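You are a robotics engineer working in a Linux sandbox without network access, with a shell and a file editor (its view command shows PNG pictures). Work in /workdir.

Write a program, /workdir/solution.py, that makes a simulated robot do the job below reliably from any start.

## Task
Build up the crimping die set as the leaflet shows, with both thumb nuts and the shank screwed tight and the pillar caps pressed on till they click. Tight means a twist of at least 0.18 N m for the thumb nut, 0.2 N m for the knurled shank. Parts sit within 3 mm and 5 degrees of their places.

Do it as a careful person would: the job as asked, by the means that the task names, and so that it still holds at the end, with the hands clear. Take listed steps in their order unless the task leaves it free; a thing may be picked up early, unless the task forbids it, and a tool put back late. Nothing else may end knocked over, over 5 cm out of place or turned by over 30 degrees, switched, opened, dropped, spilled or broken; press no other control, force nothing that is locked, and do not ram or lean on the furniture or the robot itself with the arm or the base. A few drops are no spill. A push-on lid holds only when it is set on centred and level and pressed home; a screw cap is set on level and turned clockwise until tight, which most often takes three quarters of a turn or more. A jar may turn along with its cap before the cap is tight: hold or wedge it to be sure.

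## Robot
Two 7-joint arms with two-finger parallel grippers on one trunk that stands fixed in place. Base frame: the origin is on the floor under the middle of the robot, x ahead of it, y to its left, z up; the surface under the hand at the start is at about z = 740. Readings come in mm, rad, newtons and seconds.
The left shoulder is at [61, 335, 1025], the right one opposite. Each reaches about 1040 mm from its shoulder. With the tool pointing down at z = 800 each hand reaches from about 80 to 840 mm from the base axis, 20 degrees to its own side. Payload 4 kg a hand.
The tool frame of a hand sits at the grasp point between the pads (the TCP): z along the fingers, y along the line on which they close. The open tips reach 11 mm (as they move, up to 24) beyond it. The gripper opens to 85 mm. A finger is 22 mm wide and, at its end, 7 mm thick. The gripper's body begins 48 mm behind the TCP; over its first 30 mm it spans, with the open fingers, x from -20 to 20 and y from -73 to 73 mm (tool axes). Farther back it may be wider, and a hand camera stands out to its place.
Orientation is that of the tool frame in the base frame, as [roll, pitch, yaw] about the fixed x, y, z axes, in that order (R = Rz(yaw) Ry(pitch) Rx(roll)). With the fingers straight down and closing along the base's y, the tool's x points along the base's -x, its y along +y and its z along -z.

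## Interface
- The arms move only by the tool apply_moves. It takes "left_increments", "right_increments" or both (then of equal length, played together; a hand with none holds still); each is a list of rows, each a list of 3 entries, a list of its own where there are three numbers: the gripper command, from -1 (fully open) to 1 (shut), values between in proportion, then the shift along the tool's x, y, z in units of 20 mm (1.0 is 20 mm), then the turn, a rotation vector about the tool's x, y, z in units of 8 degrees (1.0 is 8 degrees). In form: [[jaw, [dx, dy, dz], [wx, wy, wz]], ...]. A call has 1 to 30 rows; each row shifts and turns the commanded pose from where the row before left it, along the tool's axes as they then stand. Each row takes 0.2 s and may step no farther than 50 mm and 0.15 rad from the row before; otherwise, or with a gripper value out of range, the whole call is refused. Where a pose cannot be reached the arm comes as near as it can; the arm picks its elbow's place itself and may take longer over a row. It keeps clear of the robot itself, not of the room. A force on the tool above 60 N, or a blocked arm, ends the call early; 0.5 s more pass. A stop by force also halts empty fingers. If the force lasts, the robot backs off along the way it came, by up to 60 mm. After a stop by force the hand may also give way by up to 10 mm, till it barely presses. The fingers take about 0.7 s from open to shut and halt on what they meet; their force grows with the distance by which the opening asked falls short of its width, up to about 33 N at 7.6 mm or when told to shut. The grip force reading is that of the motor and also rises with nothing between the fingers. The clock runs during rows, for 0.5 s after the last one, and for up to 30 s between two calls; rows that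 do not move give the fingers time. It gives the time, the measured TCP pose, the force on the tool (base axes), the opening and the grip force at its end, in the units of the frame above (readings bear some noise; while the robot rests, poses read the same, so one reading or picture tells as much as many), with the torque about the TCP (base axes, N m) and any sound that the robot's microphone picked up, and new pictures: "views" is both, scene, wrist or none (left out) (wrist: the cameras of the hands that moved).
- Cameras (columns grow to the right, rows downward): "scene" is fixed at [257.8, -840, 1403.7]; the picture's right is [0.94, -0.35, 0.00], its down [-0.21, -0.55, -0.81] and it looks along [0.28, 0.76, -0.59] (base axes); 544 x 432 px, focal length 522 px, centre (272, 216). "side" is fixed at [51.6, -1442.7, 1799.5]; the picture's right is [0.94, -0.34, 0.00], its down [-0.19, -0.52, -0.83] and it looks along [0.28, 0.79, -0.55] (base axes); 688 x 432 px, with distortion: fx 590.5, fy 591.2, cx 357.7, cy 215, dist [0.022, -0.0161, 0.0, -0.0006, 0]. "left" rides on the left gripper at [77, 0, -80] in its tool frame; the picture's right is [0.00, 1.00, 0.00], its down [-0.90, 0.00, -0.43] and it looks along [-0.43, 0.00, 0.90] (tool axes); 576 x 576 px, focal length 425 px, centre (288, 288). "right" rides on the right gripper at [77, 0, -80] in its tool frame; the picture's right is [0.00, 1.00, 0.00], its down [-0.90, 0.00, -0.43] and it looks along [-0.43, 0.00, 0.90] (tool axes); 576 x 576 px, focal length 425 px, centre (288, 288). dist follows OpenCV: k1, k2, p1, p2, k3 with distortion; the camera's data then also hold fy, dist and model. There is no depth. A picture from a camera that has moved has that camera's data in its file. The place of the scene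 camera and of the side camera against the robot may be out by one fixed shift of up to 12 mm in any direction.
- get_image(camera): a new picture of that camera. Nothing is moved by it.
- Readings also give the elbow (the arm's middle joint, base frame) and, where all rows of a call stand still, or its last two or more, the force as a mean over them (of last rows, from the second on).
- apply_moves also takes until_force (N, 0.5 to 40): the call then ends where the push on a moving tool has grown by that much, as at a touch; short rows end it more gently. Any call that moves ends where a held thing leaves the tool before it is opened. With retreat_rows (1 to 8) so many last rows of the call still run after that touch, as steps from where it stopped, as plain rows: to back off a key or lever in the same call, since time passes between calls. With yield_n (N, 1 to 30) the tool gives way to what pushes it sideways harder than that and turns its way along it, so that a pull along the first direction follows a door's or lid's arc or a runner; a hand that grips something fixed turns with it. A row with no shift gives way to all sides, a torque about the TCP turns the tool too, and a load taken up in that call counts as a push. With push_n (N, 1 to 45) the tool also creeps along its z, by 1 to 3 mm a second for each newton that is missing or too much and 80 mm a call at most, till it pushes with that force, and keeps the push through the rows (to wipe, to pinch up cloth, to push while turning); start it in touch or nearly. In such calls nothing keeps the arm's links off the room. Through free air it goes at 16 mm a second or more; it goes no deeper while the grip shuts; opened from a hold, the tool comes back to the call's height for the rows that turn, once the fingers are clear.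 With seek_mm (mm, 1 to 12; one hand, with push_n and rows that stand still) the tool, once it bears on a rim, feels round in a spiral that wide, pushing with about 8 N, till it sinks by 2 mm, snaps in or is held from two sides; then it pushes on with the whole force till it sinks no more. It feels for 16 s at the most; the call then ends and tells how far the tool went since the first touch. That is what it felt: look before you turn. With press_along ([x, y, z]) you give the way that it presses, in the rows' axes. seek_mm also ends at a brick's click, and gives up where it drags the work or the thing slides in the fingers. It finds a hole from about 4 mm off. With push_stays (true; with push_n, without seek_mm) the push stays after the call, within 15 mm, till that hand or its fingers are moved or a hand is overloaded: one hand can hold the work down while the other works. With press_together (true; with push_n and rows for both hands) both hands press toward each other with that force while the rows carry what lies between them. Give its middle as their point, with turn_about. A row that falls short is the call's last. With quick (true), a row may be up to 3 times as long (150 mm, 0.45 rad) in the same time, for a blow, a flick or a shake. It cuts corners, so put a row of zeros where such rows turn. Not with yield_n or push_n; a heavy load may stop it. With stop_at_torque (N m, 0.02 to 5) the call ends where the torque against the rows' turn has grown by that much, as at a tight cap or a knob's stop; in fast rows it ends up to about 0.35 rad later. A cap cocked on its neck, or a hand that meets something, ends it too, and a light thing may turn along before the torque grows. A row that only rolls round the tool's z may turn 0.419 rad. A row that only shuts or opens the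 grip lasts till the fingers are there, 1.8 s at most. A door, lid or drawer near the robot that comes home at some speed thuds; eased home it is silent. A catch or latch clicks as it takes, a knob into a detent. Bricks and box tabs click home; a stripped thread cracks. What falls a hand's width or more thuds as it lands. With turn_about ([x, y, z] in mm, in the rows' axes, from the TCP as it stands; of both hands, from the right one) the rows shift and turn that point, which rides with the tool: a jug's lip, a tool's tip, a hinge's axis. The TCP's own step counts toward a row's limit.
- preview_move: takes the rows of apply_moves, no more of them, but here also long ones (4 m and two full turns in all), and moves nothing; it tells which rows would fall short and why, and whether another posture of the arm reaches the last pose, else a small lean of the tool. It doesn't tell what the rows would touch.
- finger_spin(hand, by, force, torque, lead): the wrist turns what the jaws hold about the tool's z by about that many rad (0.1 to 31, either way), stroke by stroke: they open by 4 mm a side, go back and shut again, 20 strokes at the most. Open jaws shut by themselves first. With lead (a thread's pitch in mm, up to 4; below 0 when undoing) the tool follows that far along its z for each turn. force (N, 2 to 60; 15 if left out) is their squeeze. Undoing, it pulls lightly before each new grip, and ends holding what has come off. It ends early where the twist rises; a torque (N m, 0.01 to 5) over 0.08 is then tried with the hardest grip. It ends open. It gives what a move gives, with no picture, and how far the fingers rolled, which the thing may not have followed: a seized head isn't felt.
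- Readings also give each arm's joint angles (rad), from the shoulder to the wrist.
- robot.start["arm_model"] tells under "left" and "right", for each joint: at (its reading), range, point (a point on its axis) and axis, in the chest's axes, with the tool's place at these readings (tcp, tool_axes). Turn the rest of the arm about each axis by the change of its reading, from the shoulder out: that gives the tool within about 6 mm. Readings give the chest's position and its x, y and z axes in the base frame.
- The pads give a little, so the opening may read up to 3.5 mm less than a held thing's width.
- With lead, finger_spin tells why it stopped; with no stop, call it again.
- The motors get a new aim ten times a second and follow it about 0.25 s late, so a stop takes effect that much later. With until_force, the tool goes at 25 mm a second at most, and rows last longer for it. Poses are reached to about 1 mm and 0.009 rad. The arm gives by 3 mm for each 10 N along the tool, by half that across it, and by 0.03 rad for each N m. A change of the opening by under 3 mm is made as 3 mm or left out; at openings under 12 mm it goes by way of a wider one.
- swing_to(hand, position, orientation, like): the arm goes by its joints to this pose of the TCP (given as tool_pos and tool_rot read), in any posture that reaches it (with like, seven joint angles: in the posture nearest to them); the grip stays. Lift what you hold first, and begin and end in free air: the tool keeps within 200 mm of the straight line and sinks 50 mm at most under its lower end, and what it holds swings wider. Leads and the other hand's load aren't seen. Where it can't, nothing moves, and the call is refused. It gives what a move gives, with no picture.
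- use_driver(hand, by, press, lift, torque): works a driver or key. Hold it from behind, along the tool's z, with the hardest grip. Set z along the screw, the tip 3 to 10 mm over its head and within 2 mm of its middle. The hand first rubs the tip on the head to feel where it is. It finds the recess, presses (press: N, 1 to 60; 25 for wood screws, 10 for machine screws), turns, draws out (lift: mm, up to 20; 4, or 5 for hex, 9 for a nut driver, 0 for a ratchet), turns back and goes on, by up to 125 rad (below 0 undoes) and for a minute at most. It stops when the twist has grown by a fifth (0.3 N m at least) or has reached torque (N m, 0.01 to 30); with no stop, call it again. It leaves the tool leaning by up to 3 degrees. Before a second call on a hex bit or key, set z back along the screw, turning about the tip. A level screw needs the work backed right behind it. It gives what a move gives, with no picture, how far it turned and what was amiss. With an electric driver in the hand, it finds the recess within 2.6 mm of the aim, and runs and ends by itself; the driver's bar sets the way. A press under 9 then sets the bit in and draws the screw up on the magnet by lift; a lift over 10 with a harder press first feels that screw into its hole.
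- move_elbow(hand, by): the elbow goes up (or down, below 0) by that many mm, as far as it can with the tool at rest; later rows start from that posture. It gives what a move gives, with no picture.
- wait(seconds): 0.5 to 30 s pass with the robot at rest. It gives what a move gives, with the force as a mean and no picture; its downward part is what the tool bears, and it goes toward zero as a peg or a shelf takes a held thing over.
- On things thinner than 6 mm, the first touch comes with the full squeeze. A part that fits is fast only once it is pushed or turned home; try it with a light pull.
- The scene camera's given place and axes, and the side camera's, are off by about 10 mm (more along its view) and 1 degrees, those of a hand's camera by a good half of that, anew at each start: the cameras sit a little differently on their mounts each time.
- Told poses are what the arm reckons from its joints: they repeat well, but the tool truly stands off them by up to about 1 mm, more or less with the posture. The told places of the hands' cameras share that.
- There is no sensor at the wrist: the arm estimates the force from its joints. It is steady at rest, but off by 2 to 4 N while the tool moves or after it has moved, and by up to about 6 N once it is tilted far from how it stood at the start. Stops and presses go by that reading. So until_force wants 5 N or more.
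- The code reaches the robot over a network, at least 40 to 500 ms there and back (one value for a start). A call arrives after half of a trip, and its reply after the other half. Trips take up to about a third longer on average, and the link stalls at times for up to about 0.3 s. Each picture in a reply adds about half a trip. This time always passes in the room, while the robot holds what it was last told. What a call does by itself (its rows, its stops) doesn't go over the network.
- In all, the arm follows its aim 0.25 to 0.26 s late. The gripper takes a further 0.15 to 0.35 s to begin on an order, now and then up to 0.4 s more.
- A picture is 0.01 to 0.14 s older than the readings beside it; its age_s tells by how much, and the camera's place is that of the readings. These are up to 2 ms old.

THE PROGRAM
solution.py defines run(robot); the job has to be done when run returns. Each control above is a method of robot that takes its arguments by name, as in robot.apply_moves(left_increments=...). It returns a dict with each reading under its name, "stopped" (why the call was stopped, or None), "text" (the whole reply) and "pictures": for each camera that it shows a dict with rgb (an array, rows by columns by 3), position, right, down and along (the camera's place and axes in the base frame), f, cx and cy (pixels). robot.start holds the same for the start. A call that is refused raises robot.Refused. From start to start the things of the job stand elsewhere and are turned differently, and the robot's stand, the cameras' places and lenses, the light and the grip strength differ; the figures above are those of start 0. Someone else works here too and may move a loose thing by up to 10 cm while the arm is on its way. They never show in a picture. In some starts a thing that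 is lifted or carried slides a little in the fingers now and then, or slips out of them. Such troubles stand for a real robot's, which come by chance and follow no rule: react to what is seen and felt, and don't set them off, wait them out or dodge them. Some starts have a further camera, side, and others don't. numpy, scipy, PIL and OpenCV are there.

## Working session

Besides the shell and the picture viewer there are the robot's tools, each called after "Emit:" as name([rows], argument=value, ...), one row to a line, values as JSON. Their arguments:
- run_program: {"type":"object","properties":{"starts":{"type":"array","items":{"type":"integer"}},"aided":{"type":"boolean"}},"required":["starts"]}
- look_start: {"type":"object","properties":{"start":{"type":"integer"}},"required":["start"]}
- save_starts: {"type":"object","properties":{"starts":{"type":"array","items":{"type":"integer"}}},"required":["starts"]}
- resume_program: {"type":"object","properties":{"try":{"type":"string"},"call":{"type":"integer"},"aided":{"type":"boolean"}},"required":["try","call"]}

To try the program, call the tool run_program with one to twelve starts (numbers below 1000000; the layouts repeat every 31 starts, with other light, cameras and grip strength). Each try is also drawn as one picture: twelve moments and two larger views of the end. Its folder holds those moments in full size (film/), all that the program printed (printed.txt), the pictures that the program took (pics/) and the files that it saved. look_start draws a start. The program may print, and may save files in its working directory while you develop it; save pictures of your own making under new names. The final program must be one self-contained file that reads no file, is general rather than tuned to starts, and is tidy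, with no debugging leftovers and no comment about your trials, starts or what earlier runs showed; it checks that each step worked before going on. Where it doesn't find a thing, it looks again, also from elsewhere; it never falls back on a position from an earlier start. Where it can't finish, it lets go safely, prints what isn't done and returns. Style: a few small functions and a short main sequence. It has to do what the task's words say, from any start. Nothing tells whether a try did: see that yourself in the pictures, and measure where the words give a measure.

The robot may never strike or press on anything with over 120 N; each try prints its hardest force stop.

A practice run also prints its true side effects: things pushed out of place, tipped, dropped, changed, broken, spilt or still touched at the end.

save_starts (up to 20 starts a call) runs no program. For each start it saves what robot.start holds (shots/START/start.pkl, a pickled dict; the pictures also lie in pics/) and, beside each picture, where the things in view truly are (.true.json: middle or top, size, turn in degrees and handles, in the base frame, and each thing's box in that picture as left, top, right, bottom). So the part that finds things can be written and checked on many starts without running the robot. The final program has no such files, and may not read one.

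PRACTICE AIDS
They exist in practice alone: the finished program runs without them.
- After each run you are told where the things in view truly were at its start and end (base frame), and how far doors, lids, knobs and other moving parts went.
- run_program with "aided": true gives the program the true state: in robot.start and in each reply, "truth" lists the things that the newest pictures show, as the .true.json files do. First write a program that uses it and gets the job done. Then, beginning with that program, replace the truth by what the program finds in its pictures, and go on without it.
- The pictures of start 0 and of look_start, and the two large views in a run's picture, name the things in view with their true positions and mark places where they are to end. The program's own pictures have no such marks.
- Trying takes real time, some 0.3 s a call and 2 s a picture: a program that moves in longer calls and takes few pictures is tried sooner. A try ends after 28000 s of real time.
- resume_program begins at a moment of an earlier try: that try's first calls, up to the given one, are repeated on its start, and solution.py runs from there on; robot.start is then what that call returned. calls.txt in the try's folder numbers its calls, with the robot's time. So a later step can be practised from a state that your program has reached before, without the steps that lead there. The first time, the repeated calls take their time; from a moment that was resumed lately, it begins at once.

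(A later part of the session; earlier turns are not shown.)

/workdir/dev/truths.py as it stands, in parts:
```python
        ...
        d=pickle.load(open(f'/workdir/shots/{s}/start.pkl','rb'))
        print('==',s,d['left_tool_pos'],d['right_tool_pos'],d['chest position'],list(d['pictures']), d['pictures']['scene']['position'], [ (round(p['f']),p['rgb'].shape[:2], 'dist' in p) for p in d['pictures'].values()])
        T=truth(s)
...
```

```bash
cd /workdir && cat > dev/mont.py <<'E'
import cv2,numpy as np,pickle,sys
def mont(ims,cols,out='/workdir/dev/m.png',scale=1):
    h=max(i.shape[0] for i in ims);w=max(i.shape[1] for i in ims)
    rows=-(-len(ims)//cols)
    M=np.zeros((rows*h,cols*w,3),np.uint8)
    for k,i in enumerate(ims): M[k//cols*h:k//cols*h+i.shape[0],k%cols*w:k%cols*w+i.shape[1]]=i
    if scale!=1: M=cv2.resize(M,None,fx=scale,fy=scale,interpolation=cv2.INTER_AREA if scale<1 else cv2.INTER_CUBIC)
    cv2.imwrite(out,M[...,::-1])
def gam(i,g=0.7): return (255*(i/255.)**g).astype(np.uint8)
E
cd dev; python3 -c "
from mont import *
L=lambda n: gam(pickle.load(open(f'../runs/004_start0/{n}.pkl','rb'))['rgb'][::-1,::-1])
c=lambda n: cv2.resize(L(n)[208:368,208:368],None,fx=2.2,fy=2.2,interpolation=cv2.INTER_CUBIC)
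mont([c(n) for n in 'r_anvil0 r_anvil1 r_anvil2 r_anvil3 r_anvil4 r_nut0 r_nut1 r_nut2 r_punch0 r_punch1 r_punch2 r_cap1 r_cap2 l_spring0 l_spring1 l_spring2 l_shank0 l_shank1'.split()],5)
mont([L(n)[100:480] for n in 'r_back0 r_back1 r_plate0 r_plate1 r_plate2 r_plate3 r_block0 r_block1 l_guide0 l_guide1 l_guide2 r_shoe1'.split()],3,'m2.png')
"
```

```text
(no output)
```

View /workdir/dev/m.png

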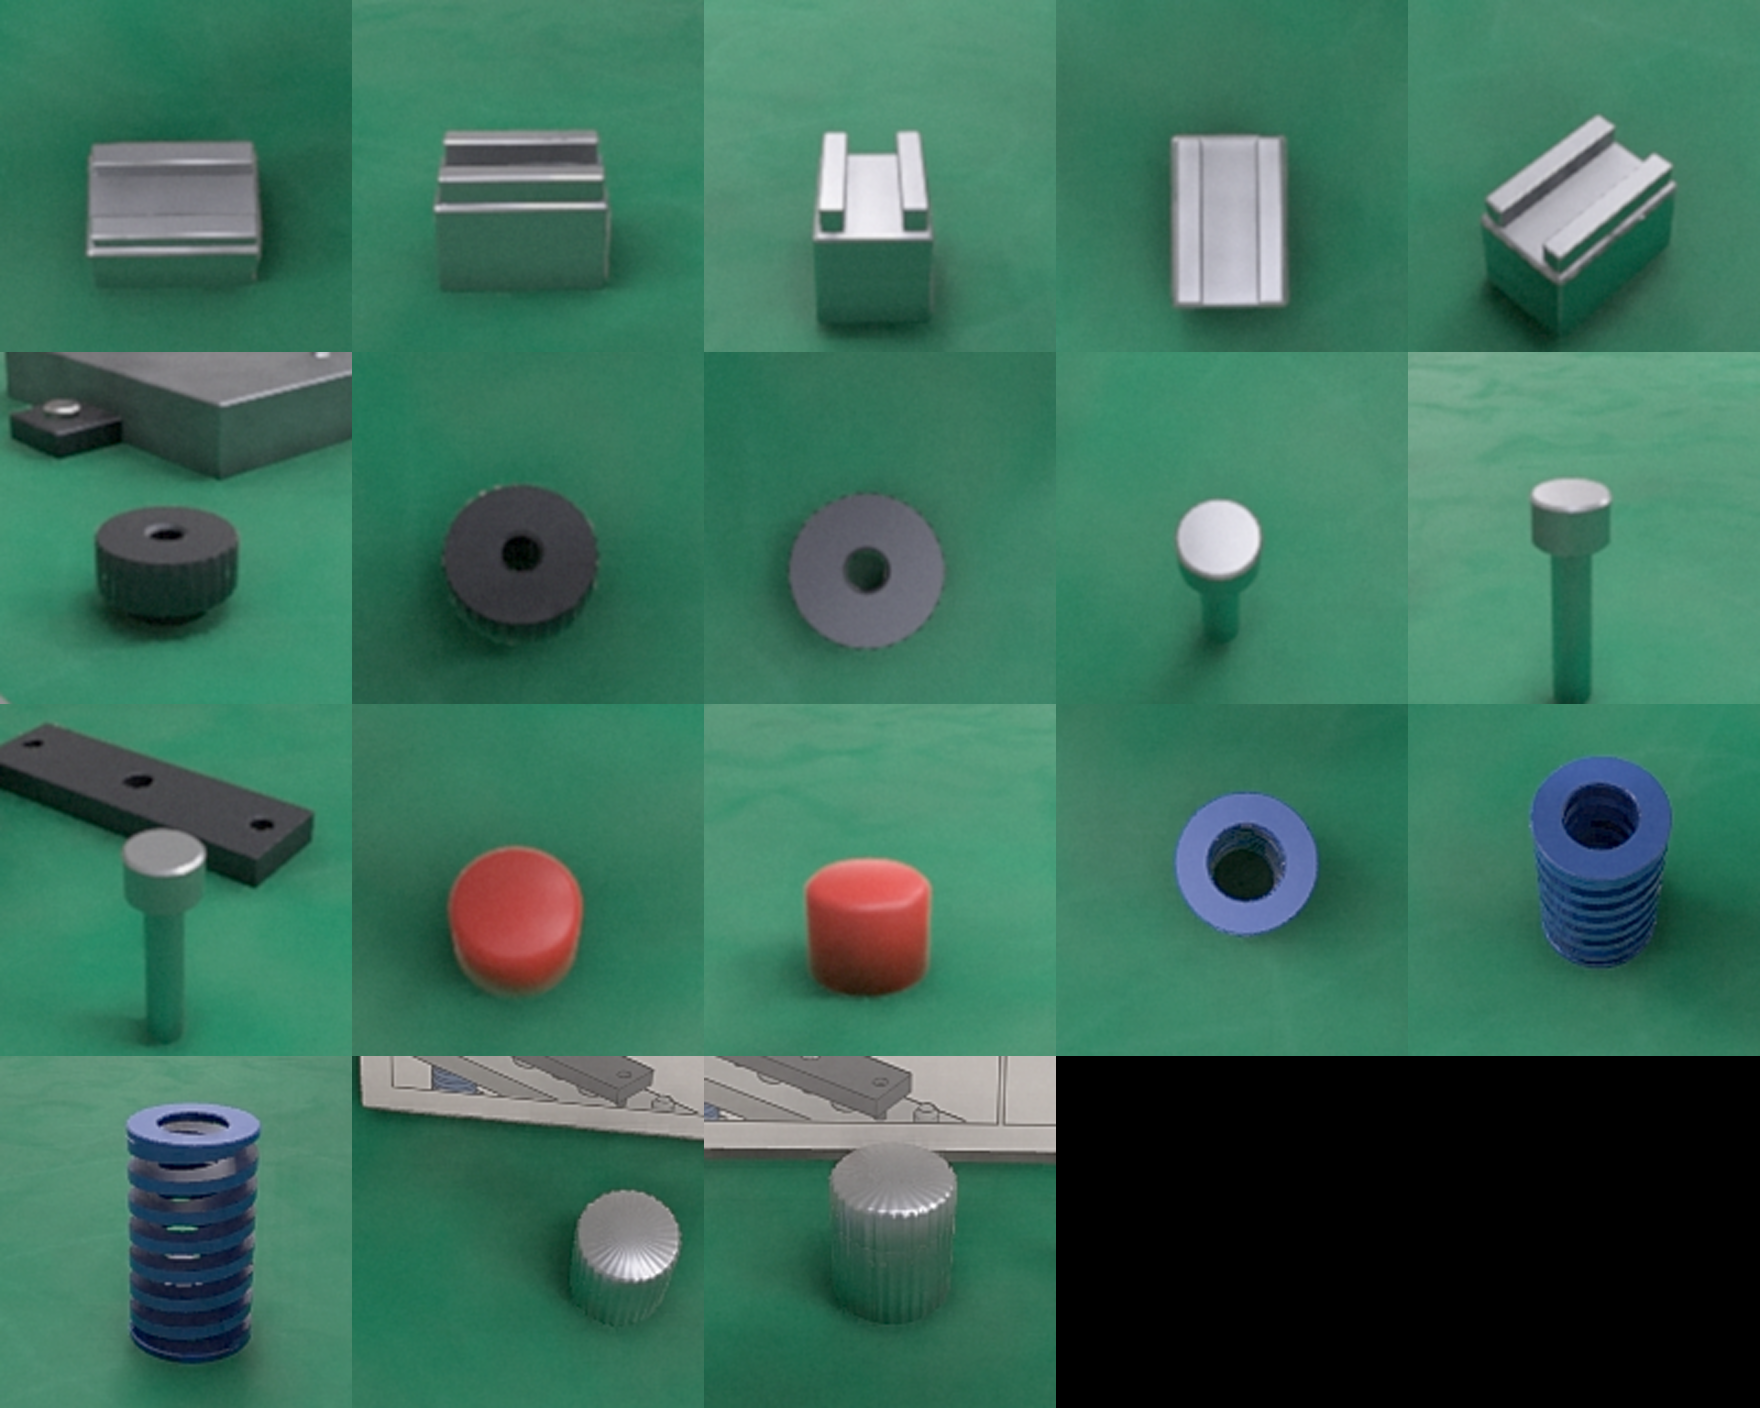

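View /workdir/dev/m2.png

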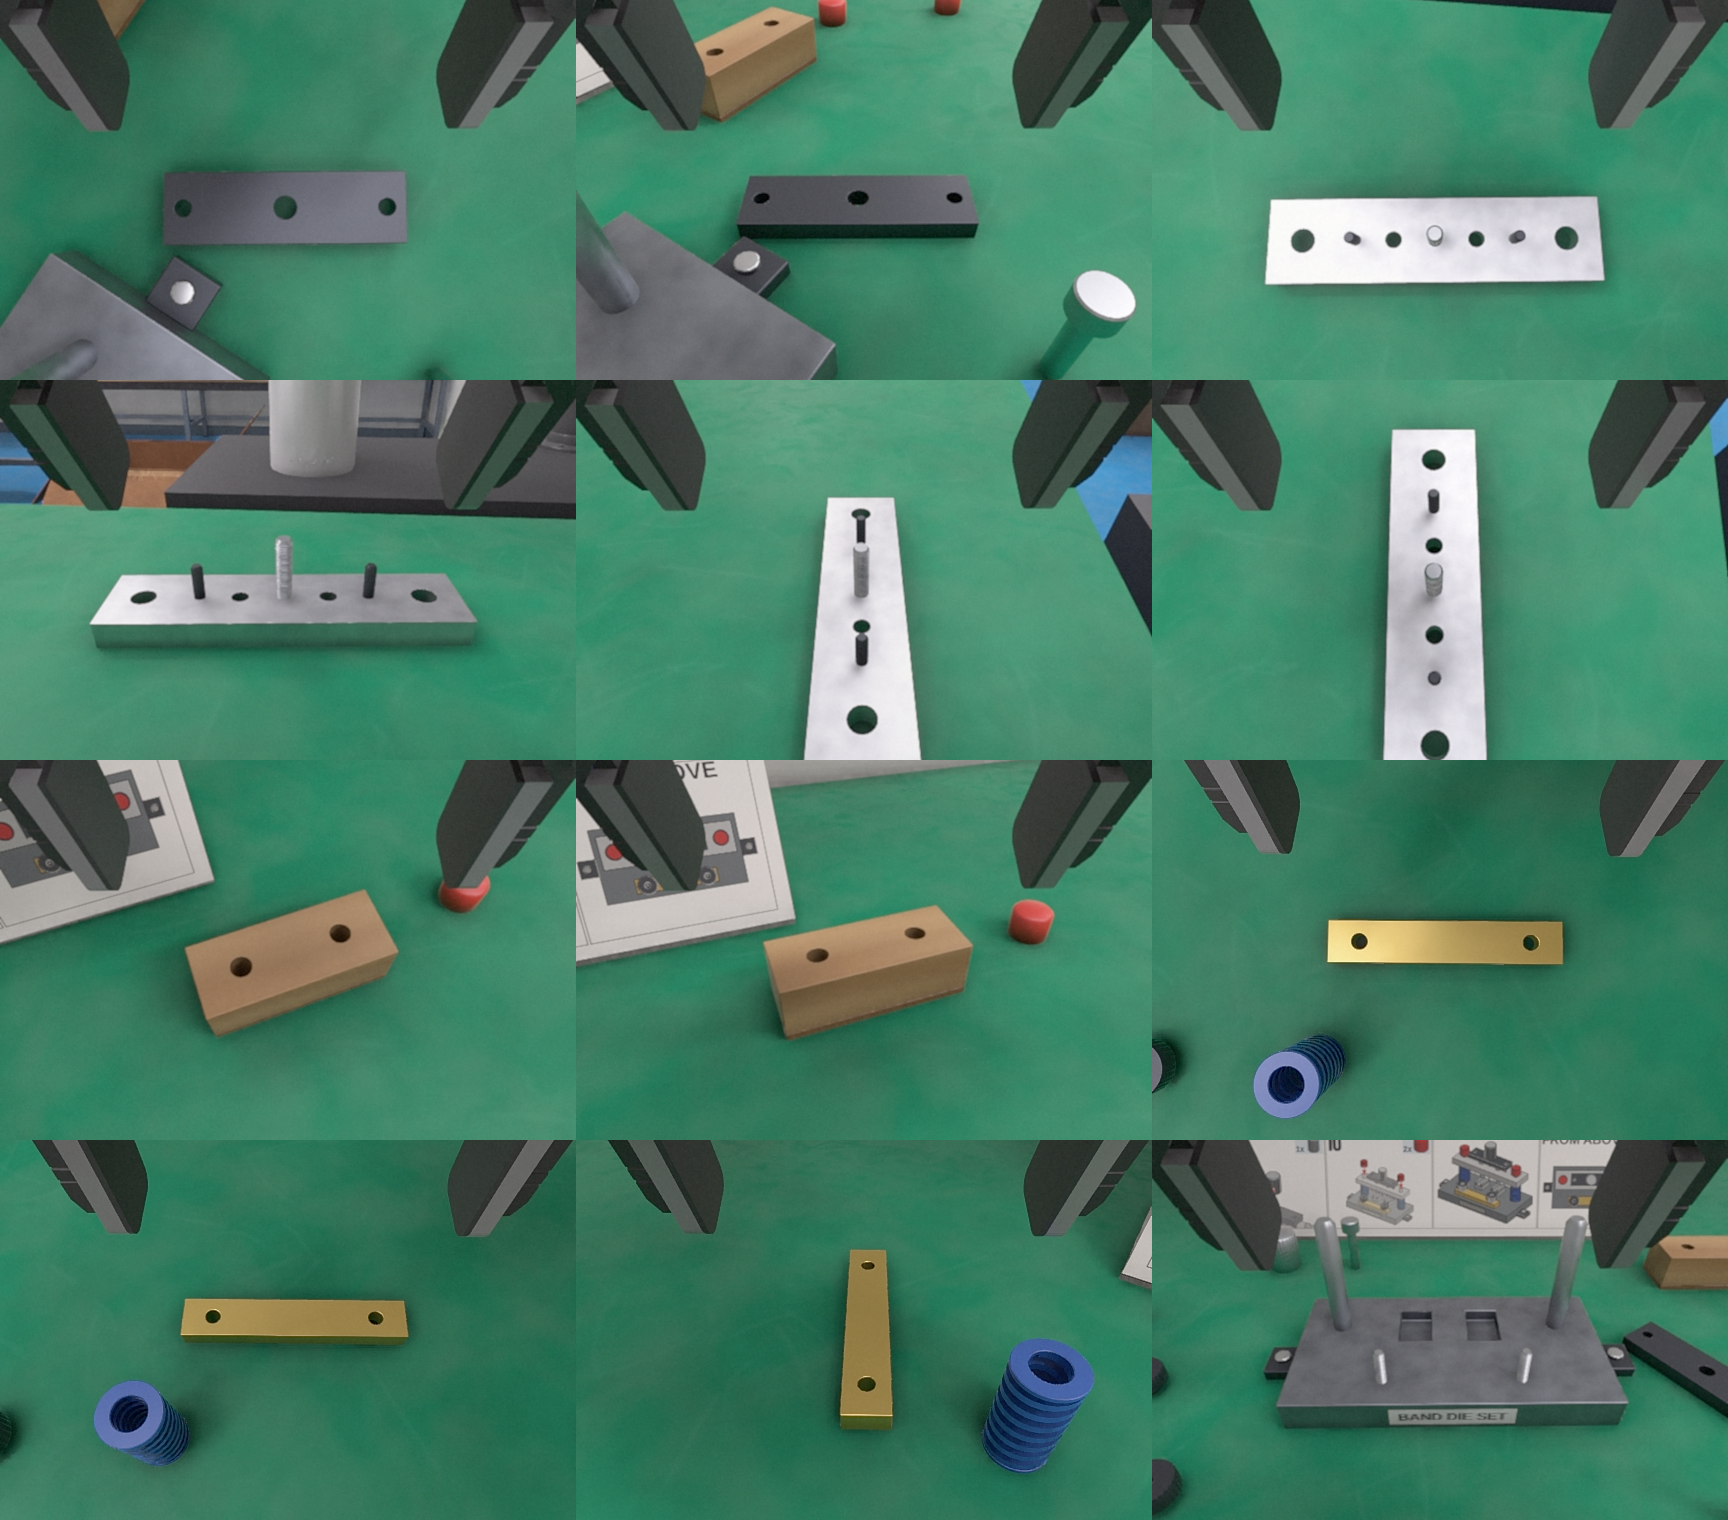

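```bash
cd /workdir/dev && cat > geo.py <<'E'
import numpy as np, cv2, pickle
from scipy.spatial.transform import Rotation as Rot
from scipy import ndimage, optimize
from mont import *
def pose(R=None,p=(0,0,0)):
    T=np.eye(4); T[:3,3]=p
    if R is not None: T[:3,:3]=R
    return T
def twist(v): return pose(Rot.from_rotvec(v[3:6]).as_matrix(),v[:3])
def app(T,P): return P@T[:3,:3].T+T[:3,3]
inv=np.linalg.inv
def load(path):
    p=pickle.load(open(path,'rb'))
    R=Rot.from_matrix(np.c_[p['right'],p['down'],p['along']]).as_matrix()
    p['T']=pose(R,p['position']); p['img']=cv2.GaussianBlur(p['rgb'].astype(np.float32),(0,0),0.7)
    return p
def edges(prims,eye,step=1.5,counts=None):
    P=[];T=[];I=[];cn=[]
    def N(n):
        n=max(2,int(n)) if counts is None else counts[len(cn)]
        cn.append(n);return n
    def seg(a,b,i):
        a=np.array(a,float);b=np.array(b,float);L=np.linalg.norm(b-a);n=N(L/step)
        s=(np.linspace(1,L-1,n)/L)[:,None];P.append(a+s*(b-a));T.append(np.tile((b-a)/L,(n,1)));I.append([i]*n)
    def cir(x,y,r,z,i):
        n=N(max(24,2*np.pi*r/step));a=np.arange(n)*2*np.pi/n
        P.append(np.c_[x+r*np.cos(a),y+r*np.sin(a),np.full(n,z)]);T.append(np.c_[-np.sin(a),np.cos(a),0*a]);I.append([i]*n)
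    for i,(k,*v) in enumerate(prims):
        if k in('box','rect'):
            x,y,sx,sy,z0,z1=v;c=[(x+a*sx/2,y+b*sy/2) for a,b in[(-1,-1),(1,-1),(1,1),(-1,1)]]
            for j in range(4):
                seg((*c[j],z1),(*c[j-1],z1),i)
                if k=='box': seg((*c[j],z0),(*c[j-1],z0),i);seg((*c[j],z0),(*c[j],z1),i)
        else:
            x,y,r,z0,z1=v
            if k!='side': cir(x,y,r,z1,i)
            if k in('rod','side'):
                cir(x,y,r,z0,i)
                d=eye[:2]-[x,y];L=np.linalg.norm(d)
                for s in(-1,1):
                    a=np.arctan2(d[1],d[0])+s*np.arccos(min(1,r/L));q=(x+r*np.cos(a),y+r*np.sin(a));seg((*q,z0),(*q,z1),i)
    return np.vstack(P),np.vstack(T),np.concatenate(I),cn
def hidden(prims,P,eye,m=0.15):
    D=eye-P;H=np.zeros(len(P),bool);D=np.where(abs(D)<1e-9,1e-9,D)
    for k,*v in prims:
        if k=='box':
            x,y,sx,sy,z0,z1=v;lo=np.array([x-sx/2,y-sy/2,z0])+m;hi=np.array([x+sx/2,y+sy/2,z1])-m
            a=(lo-P)/D;b=(hi-P)/D;t0=np.minimum(a,b).max(1);t1=np.maximum(a,b).min(1)
        elif k in('rod','side'):
            x,y,r,z0,z1=v;q=P[:,:2]-[x,y];A=(D[:,:2]**2).sum(1);B=(q*D[:,:2]).sum(1);C=(q**2).sum(1)-(r-m)**2
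            s=np.sqrt(np.maximum(B*B-A*C,0));a=(z0+m-P[:,2])/D[:,2];b=(z1-m-P[:,2])/D[:,2]
            t0=np.maximum((-B-s)/A,np.minimum(a,b));t1=np.minimum((-B+s)/A,np.maximum(a,b))
        else: continue
        H|=(t1>np.maximum(t0,0))&(t0<1)
    return H
def proj(C,P,f=424.9,c=(287.5,287.5),k1=0):
    Q=app(inv(C),P);u=Q[:,:2]/Q[:,2:]
    return u*(1+k1*(u**2).sum(1,keepdims=True))*f+c
FM=np.zeros((576,576),np.uint8)
cv2.fillPoly(FM,[np.array([[0,390],[60,330],[160,330],[165,410],[100,576],[0,576]]),np.array([[576,390],[516,330],[416,330],[411,410],[476,576],[576,576]])],1)
def search(img,uv,n,rng):
    s=np.arange(-rng-1,rng+1.01,0.5);t=np.c_[-n[:,1],n[:,0]]
    prof=0
    for o in(-1,0,1):
        g=(uv[:,None]+s[None,:,None]*n[:,None]+o*t[:,None]).astype(np.float32)
        prof=prof+cv2.remap(img,g[...,0],g[...,1],cv2.INTER_CUBIC,borderMode=cv2.BORDER_REPLICATE)/3
    G=np.linalg.norm(prof[:,2:]-prof[:,:-2],axis=2);s=s[1:-1]
    pk=(G[:,1:-1]>=G[:,2:])&(G[:,1:-1]>G[:,:-2])
    sc=pk*np.sqrt(G[:,1:-1])*np.exp(-0.5*(s[1:-1]/(rng*0.7))**2)
    j=sc.argmax(1)+1;i=np.arange(len(j));a,b,c=G[i,j-1],G[i,j],G[i,j+1]
    off=s[j]+0.25*(a-c)/np.minimum(a-2*b+c,-1e-6)
    return off,np.where(sc.max(1)>0,b,0)
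def gfit(setup,x0,sig,views,rngs,verbose=True):
    # setup(x,k)-> prims, Tobj, Ccam, intr
    names=list(x0);x=np.array([x0[n] for n in names],float);xp=x.copy();sg=np.array([sig.get(n,100.) for n in names])
    for rng in rngs:
        M=[]
        for k,v in enumerate(views):
            pr,To,C,K=setup(dict(zip(names,x)),k);eye=(inv(To)@C)[:3,3]
            P,T,I,cn=edges(pr,eye);uv=proj(C,app(To,P),*K);t=proj(C,app(To,P+0.1*T),*K)-uv;t/=np.linalg.norm(t,axis=1)[:,None]+1e-12
            ok=~hidden(pr,P,eye)&(uv>4).all(1)&(uv<571).all(1);ii=np.clip(uv.astype(int),0,575);ok&=FM[ii[:,1],ii[:,0]]==0
            n=np.c_[-t[:,1],t[:,0]];off,g=search(v['img'],uv,n,rng);ok&=g>3
            M.append((cn,ok,(uv+off[:,None]*n)[ok],n[ok],np.minimum(g[ok]/15,1),I[ok]))
        def res(x,split=False):
            d=dict(zip(names,x));o=[]
            for k,(cn,ok,m,n,w,I) in enumerate(M):
                pr,To,C,K=setup(d,k);P=edges(pr,(inv(To)@C)[:3,3],counts=cn)[0][ok]
                o.append(((proj(C,app(To,P),*K)-m)*n).sum(1))
            return o if split else np.concatenate(o)
        w0=np.concatenate([m[4] for m in M]);r=res(x);J=np.stack([(res(x+np.eye(len(x))[i]*1e-4)-r)/1e-4 for i in range(len(x))],1)
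        dx=0*x
        for it in range(8):
            e=r+J@dx;w=w0**2/(1+(e/(rng*0.2))**2)**2
            H=J.T@(J*w[:,None])+np.diag(1/sg**2);dx=-np.linalg.solve(H,J.T@(w*r)+(x-xp)/sg**2)
        x=x+dx
    d=dict(zip(names,x))
    if verbose:
        print(' '.join(f'{n}={d[n]:.2f}' for n in names));print('mad',[round(float(np.median(abs(e))),2) for e in res(x,True)])
    return d
def draw(v,pr,To,C,K=(),sc=2,crop=None):
    eye=(inv(To)@C)[:3,3];P,T,I,cn=edges(pr,eye,0.8);uv=proj(C,app(To,P),*K)[~hidden(pr,P,eye)]
    im=cv2.resize(gam(v['rgb']),None,fx=sc,fy=sc,interpolation=cv2.INTER_CUBIC)
    q=np.round((uv+.5)*sc-.5).astype(int);q=q[(q>=0).all(1)&(q<576*sc).all(1)];im[q[:,1],q[:,0]]=(255,255,0)
    if crop:
        c=np.clip(((q.min(0)+q.max(0))//2),crop//2,int(576*sc)-crop//2);im=im[c[1]-crop//2:c[1]+crop//2,c[0]-crop//2:c[0]+crop//2]
    return im[::-1,::-1]
def flat(x,y,z,deg): return pose(Rot.from_euler('z',deg,degrees=True).as_matrix(),(x,y,z))
def he(d,p): return twist([d[p+'x'],d[p+'y'],d[p+'z'],*np.radians([d[p+'a'],d[p+'b'],d[p+'c']])])
E
cat > o1.py <<'E'
from geo import *
ims=[]
for n in ['r_shoe0','r_shoe2','r_shoe4','r_shoe7','l_shoe0','l_shoe6']:
    v=load(f'../runs/004_start0/{n}.pkl')
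    print(np.round(inv(pose(v['R'],v['tcp']))@v['T'],4)[:3].tolist())
    X,Y=np.meshgrid(700-np.arange(0,180,.5),50-np.arange(0,280,.5),indexing='ij')
    uv=proj(v['T'],np.c_[X.ravel(),Y.ravel(),np.full(X.size,760)]).reshape(*X.shape,2).astype(np.float32)
    ims.append(gam(cv2.remap(v['rgb'],uv[...,0],uv[...,1],cv2.INTER_CUBIC)))
mont(ims,3)
E
python3 o1.py
```

```text
[[0.0008, -0.9031, -0.4295, 76.9414], [1.0, 0.0005, 0.0008, -0.8274], [-0.0005, -0.4295, 0.9031, -79.6555]]
[[0.0011, -0.9029, -0.4298, 76.9496], [1.0, 0.0016, -0.0006, -0.6881], [0.0012, -0.4298, 0.9029, -79.5962]]
[[0.0014, -0.903, -0.4297, 77.0456], [1.0, 0.0014, 0.0003, -0.8456], [0.0004, -0.4297, 0.903, -79.8538]]
[[0.0006, -0.9018, -0.4321, 77.1671], [1.0, 0.0005, 0.0004, -0.7151], [-0.0001, -0.4321, 0.9018, -79.1728]]
[[0.001, -0.9031, -0.4294, 77.9418], [1.0, 0.0006, 0.0011, -0.2652], [-0.0008, -0.4294, 0.9031, -80.368]]
[[0.0004, -0.9025, -0.4306, 78.1142], [1.0, 0.0002, 0.0005, -0.6327], [-0.0004, -0.4306, 0.9025, -80.1588]]
```

View /workdir/dev/m.png

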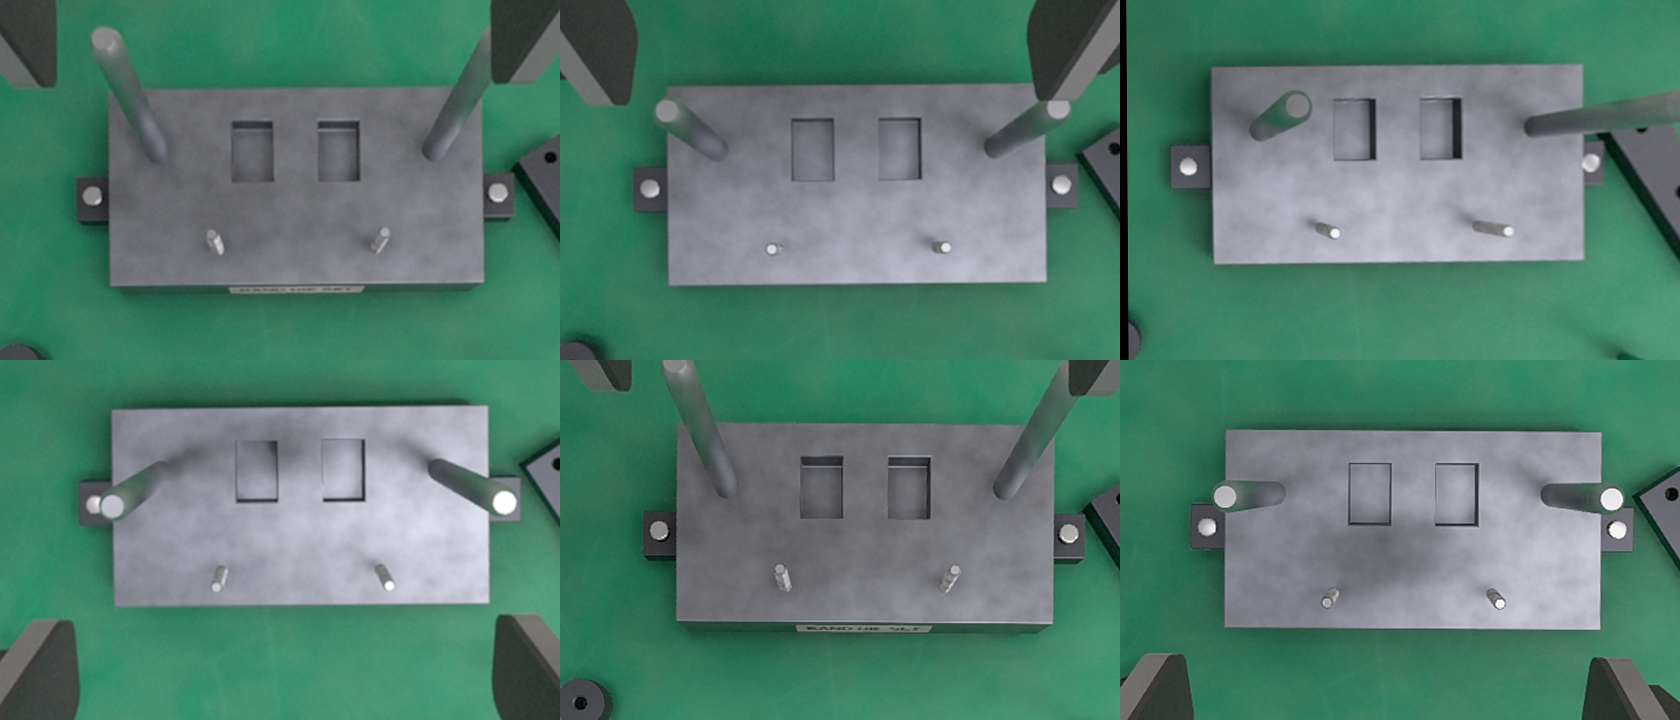

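```bash
cd /workdir/dev && cat > f1.py <<'E'
from geo import *
import json
N=[f'r_shoe{i}' for i in range(9)]+[f'l_shoe{i}' for i in range(8)]
V=[load(f'../runs/004_start0/{n}.pkl') for n in N]
def shoe(d):
    p=[('box',0,0,d['L'],d['W'],0,d['H'])]
    for s in(-1,1):
        p+=[('rect',s*d['kx'],d['ky'],d['kw'],d['kl'],0,d['H']),('side',s*d['px'],d['py'],d['pr'],d['H'],d['ph']-3),('hole',s*d['px'],d['py'],d['pt'],0,d['ph']),
            ('side',s*d['sx'],d['sy'],d['sr'],d['H'],d['sh']-2),('hole',s*d['sx'],d['sy'],d['st'],0,d['sh']),('box',s*(d['L']/2+d['el']/2),0,d['el'],d['ew'],0,d['eh'])]
    return p
x0=dict(X=613,Y=-95,Z=740,A=-89.5,L=190,W=100,H=20,kx=22,ky=18,kw=21,kl=31,px=70,py=18,pr=6,pt=4.5,ph=92,sx=40,sy=-32,sr=3,st=2.2,sh=45,el=20,ew=22,eh=8,f=424.9,cx=287.5,cy=287.5,k1=0)
for a in'rl':
    for b in 'xyzabc': x0[a+b]=0
def mk(VV,NN):
    def setup(d,k): 
        d={**x0,**d}
        return shoe(d),flat(d['X'],d['Y'],d['Z'],d['A']),VV[k]['T']@he(d,NN[k][0]),(d['f'],(d['cx'],d['cy']),d['k1']/100)
    return setup
setup=mk(V,N)
if __name__=='__main__':
    sig={a+b:(5 if b in 'xyz' else .6) for a in 'rl' for b in 'xyzabc'}
    x0['rx']=5;x0['lx']=5
    x0.update(gfit(setup,{k:x0[k] for k in list(sig)+list('XYA')},sig,V,[25,25,20,15,10,8,6,4]))
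    x0.update(gfit(setup,{k:x0[k] for k in x0 if k not in('f','cx','cy','k1')},sig,V,[6,5,4,3,3,2,2]))
    json.dump(x0,open('cal0.json','w'))
    gfit(setup,x0,sig,V,[3,2,2])
    for k in range(len(V)):
        d=gfit(mk([V[k]],[N[k]]),{a:x0[a] for a in 'XYZA'},{},[V[k]],[3,2,2],False);print(N[k],[round(d[a]-x0[a],2) for a in 'XYZA'])
    mont([draw(V[k],*setup(x0,k),sc=2)[250:850,130:1020] for k in[1,4,10,14]],2)
E
time python3 f1.py | sed 's/np.float64//g'
```

```text
rx=0.08 ry=7.03 rz=-0.32 ra=-0.49 rb=-0.28 rc=0.20 lx=1.51 ly=-0.65 lz=-2.72 la=0.18 lb=0.30 lc=-0.65 X=617.28 Y=-99.24 A=-89.70
mad [0.28, 0.61, 0.34, 0.41, 0.33, 0.4, 0.46, 0.52, 0.63, 0.36, 0.36, 0.39, 0.3, 0.36, 0.28, 0.58, 0.43]
X=617.37 Y=-99.22 Z=739.80 A=-89.62 L=189.25 W=99.69 H=19.42 kx=22.02 ky=17.64 kw=21.35 kl=31.64 px=69.95 py=17.77 pr=5.91 pt=3.95 ph=94.75 sx=39.94 sy=-32.08 sr=2.86 st=1.92 sh=41.66 el=21.83 ew=23.35 eh=6.91 rx=-0.31 ry=6.09 rz=1.16 ra=-0.64 rb=-0.18 rc=0.14 lx=1.63 ly=-0.78 lz=-1.34 la=0.21 lb=0.27 lc=-0.74
mad [0.31, 0.74, 0.16, 0.3, 0.18, 0.21, 0.22, 0.36, 0.42, 0.34, 0.21, 0.28, 0.22, 0.31, 0.19, 0.21, 0.29]
X=617.33 Y=-99.15 Z=739.98 A=-89.67 L=188.25 W=99.17 H=19.26 kx=21.89 ky=17.56 kw=21.25 kl=31.46 px=69.61 py=17.69 pr=5.87 pt=3.92 ph=94.15 sx=39.73 sy=-31.91 sr=2.84 st=1.91 sh=41.39 el=21.76 ew=23.21 eh=6.87 f=425.78 cx=288.79 cy=286.37 k1=0.14 rx=-0.16 ry=5.97 rz=1.97 ra=-0.51 rb=-0.05 rc=0.18 lx=1.74 ly=-0.96 lz=-0.50 la=0.32 lb=0.41 lc=-0.70
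mad [0.3, 0.68, 0.16, 0.28, 0.16, 0.21, 0.21, 0.37, 0.39, 0.32, 0.22, 0.27, 0.27, 0.26, 0.26, 0.23, 0.28]
r_shoe0 [(-0.0), (0.21), (0.46), (-0.01)]
r_shoe1 [(0.11), (0.51), (0.57), (0.05)]
r_shoe2 [(-0.04), (-0.03), (0.01), (-0.03)]
r_shoe3 [(0.04), (0.15), (0.07), (0.03)]
r_shoe4 [(0.04), (-0.08), (-0.02), (-0.01)]
r_shoe5 [(0.02), (0.08), (-0.08), (-0.01)]
r_shoe6 [(-0.06), (0.09), (-0.14), (0.02)]
r_shoe7 [(0.15), (0.12), (-0.2), (0.04)]
r_shoe8 [(0.17), (0.42), (-0.02), (0.06)]
l_shoe0 [(-0.17), (-0.33), (0.3), (0.0)]
l_shoe1 [(-0.26), (-0.13), (0.21), (0.07)]
l_shoe2 [(-0.08), (-0.31), (0.3), (0.07)]
l_shoe3 [(-0.09), (-0.12), (0.0), (0.03)]
l_shoe4 [(-0.13), (0.16), (0.18), (0.01)]
l_shoe5 [(0.0), (-0.24), (-0.07), (-0.01)]
l_shoe6 [(-0.11), (0.04), (-0.18), (-0.02)]
l_shoe7 [(0.03), (-0.5), (-0.09), (-0.02)]
real	0m18.721s
user	0m19.059s
sys	0m0.476s
```

View /workdir/dev/m.png

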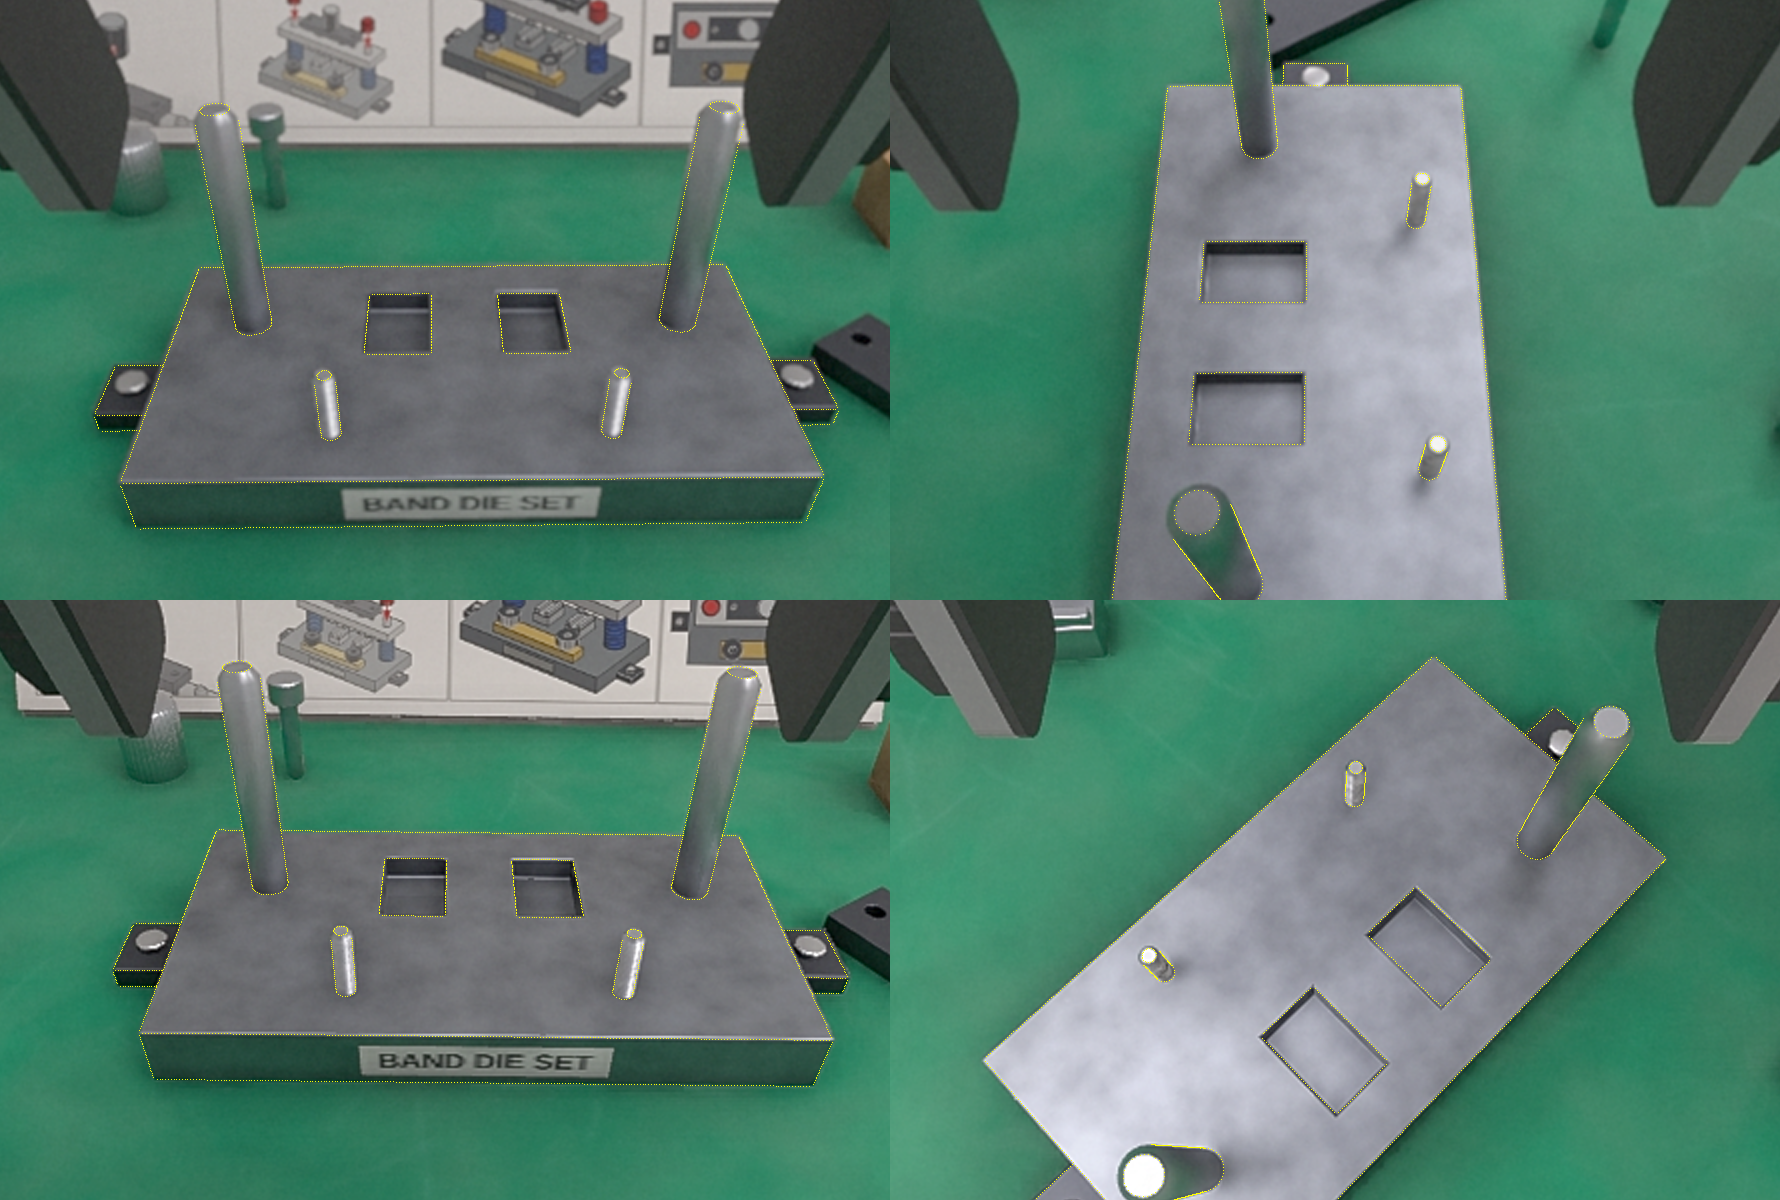

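```bash
cd /workdir/dev && cat > f2.py <<'E'
from geo import *
import json
cal=json.load(open('cal0.json'))
ims=[]
def part(names,c,yaw,dims,model,show=(0,1),sc=3,first=14):
    V=[load(f'../runs/004_start0/{n}.pkl') for n in names]
    x0=dict(X=c[0],Y=c[1],A=yaw,**dims)
    def setup(d,k):
        d={**x0,**d};return model(d),flat(d['X'],d['Y'],739.8,d['A']),V[k]['T']@he(cal,names[k][0]),()
    print(names[0])
    x0.update(gfit(setup,{k:x0[k] for k in 'XYA'},{},V,[first,10,6,4,3],False))
    x0.update(gfit(setup,x0,{k:2 for k in dims},V,[5,4,3,3,2,2,2]))
    for k in show: ims.append(draw(V[k],*setup(x0,k),sc=sc,crop=420))
R=lambda a,n:[f'{a}{i}' for i in range(n)]
part(R('r_anvil',5),(462,-83),-41,dict(w=20,l=30,h=19,rx=7,rw=4,rl=28,H=23),lambda d:[('box',0,0,d['w'],d['l'],0,d['h'])]+[('box',s*d['rx'],0,d['rw'],d['rl'],d['h'],d['H']) for s in(-1,1)],(2,4))
part(R('r_nut',3),(526,46),0,dict(r=13,z=5,H=15,rb=7,rh=3.5),lambda d:[('rod',0,0,d['r'],d['z'],d['H']),('rod',0,0,d['rb'],0,d['z']),('hole',0,0,d['rh'],0,d['H'])],(0,))
part(R('r_punch',3),(508,-233),0,dict(r=7.5,z=38,H=46,rb=4),lambda d:[('rod',0,0,d['r'],d['z'],d['H']),('rod',0,0,d['rb'],0,d['z'])],(1,))
part(R('r_cap',3),(666,-496),0,dict(r=11,H=18),lambda d:[('rod',0,0,d['r'],0,d['H'])],(2,))
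part(R('l_spring',3),(393,166),0,dict(r=12.5,H=45,rh=7),lambda d:[('rod',0,0,d['r'],0,d['H']),('hole',0,0,d['rh'],0,d['H'])],(2,))
part(R('l_shank',2),(745,41),0,dict(r=13,H=32),lambda d:[('rod',0,0,d['r'],0,d['H'])],(1,))
part(R('l_guide',3),(682,213),34,dict(l=110,w=20,H=10,x=40,rh=3.7),lambda d:[('box',0,0,d['l'],d['w'],0,d['H'])]+[('hole',s*d['x'],0,d['rh'],0,d['H']) for s in(-1,1)],(2,),2)
part(R('r_back',2)+['r_punch2'],(601,-258),33,dict(l=100,w=30,H=10,x=42,rh=3.6,rc=5),lambda d:[('box',0,0,d['l'],d['w'],0,d['H']),('hole',0,0,d['rc'],0,d['H'])]+[('hole',s*d['x'],0,d['rh'],0,d['H']) for s in(-1,1)],(1,),1.5)
part(R('r_plate',4),(349,-336),-85,dict(l=176,w=44,H=14,x=70,rh=6.6,x2=22,r2=4.6,x3=42,r3=3,h3=32,r4=4,h4=46),lambda d:[('box',0,0,d['l'],d['w'],0,d['H']),('rod',0,0,d['r4'],d['H'],d['h4'])]+[q for s in(-1,1) for q in [('hole',s*d['x'],0,d['rh'],0,d['H']),('hole',s*d['x2'],0,d['r2'],0,d['H']),('rod',s*d['x3'],0,d['r3'],d['H'],d['h3'])]],(1,),2)
part(R('r_block',2),(718,-322),-90,dict(l=90,w=36,H=32,x=25,rh=5),lambda d:[('box',0,0,d['l'],d['w'],0,d['H'])]+[('hole',s*d['x'],0,d['rh'],0,d['H']) for s in(-1,1)],(0,1),1.5,25)
mont(ims,4)
E
time python3 f2.py | sed 's/np.float64//g'
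```

```text
r_anvil0
X=461.57 Y=-82.08 A=-40.23 w=19.40 l=29.05 h=17.96 rx=6.81 rw=3.79 rl=27.61 H=22.42
mad [0.26, 0.41, 0.49, 0.66, 0.2]
r_nut0
X=526.19 Y=46.14 A=0.03 r=12.37 z=5.11 H=14.79 rb=7.26 rh=3.78
mad [0.27, 0.38, 0.12]
r_punch0
X=508.49 Y=-232.38 A=0.02 r=7.23 z=36.45 H=45.90 rb=3.86
mad [0.28, 0.16, 0.2]
r_cap0
X=665.56 Y=-495.57 A=-0.01 r=11.12 H=17.63
mad [0.2, 0.44, 0.57]
l_spring0
X=392.36 Y=166.55 A=0.02 r=12.20 H=45.52 rh=6.82
mad [0.1, 0.47, 0.27]
l_shank0
X=746.02 Y=41.46 A=0.01 r=12.87 H=30.80
mad [0.35, 0.42]
l_guide0
X=681.78 Y=213.62 A=34.16 l=109.57 w=19.65 H=9.73 x=39.94 rh=3.63
mad [0.25, 0.14, 0.35]
r_back0
X=600.93 Y=-257.64 A=33.32 l=99.86 w=29.08 H=9.26 x=41.98 rh=3.58 rc=4.89
mad [0.17, 0.31, 0.69]
r_plate0
X=349.38 Y=-336.00 A=-84.54 l=175.70 w=44.31 H=14.13 x=69.76 rh=6.14 x2=21.96 r2=4.11 x3=41.81 r3=2.68 h3=31.11 r4=3.78 h4=45.69
mad [0.2, 0.28, 0.18, 0.28]
r_block0
X=722.29 Y=-319.09 A=-89.61 l=89.46 w=35.85 H=30.18 x=23.87 rh=4.79
mad [0.13, 0.35]
real	0m3.166s
user	0m2.964s
sys	0m0.159s
```

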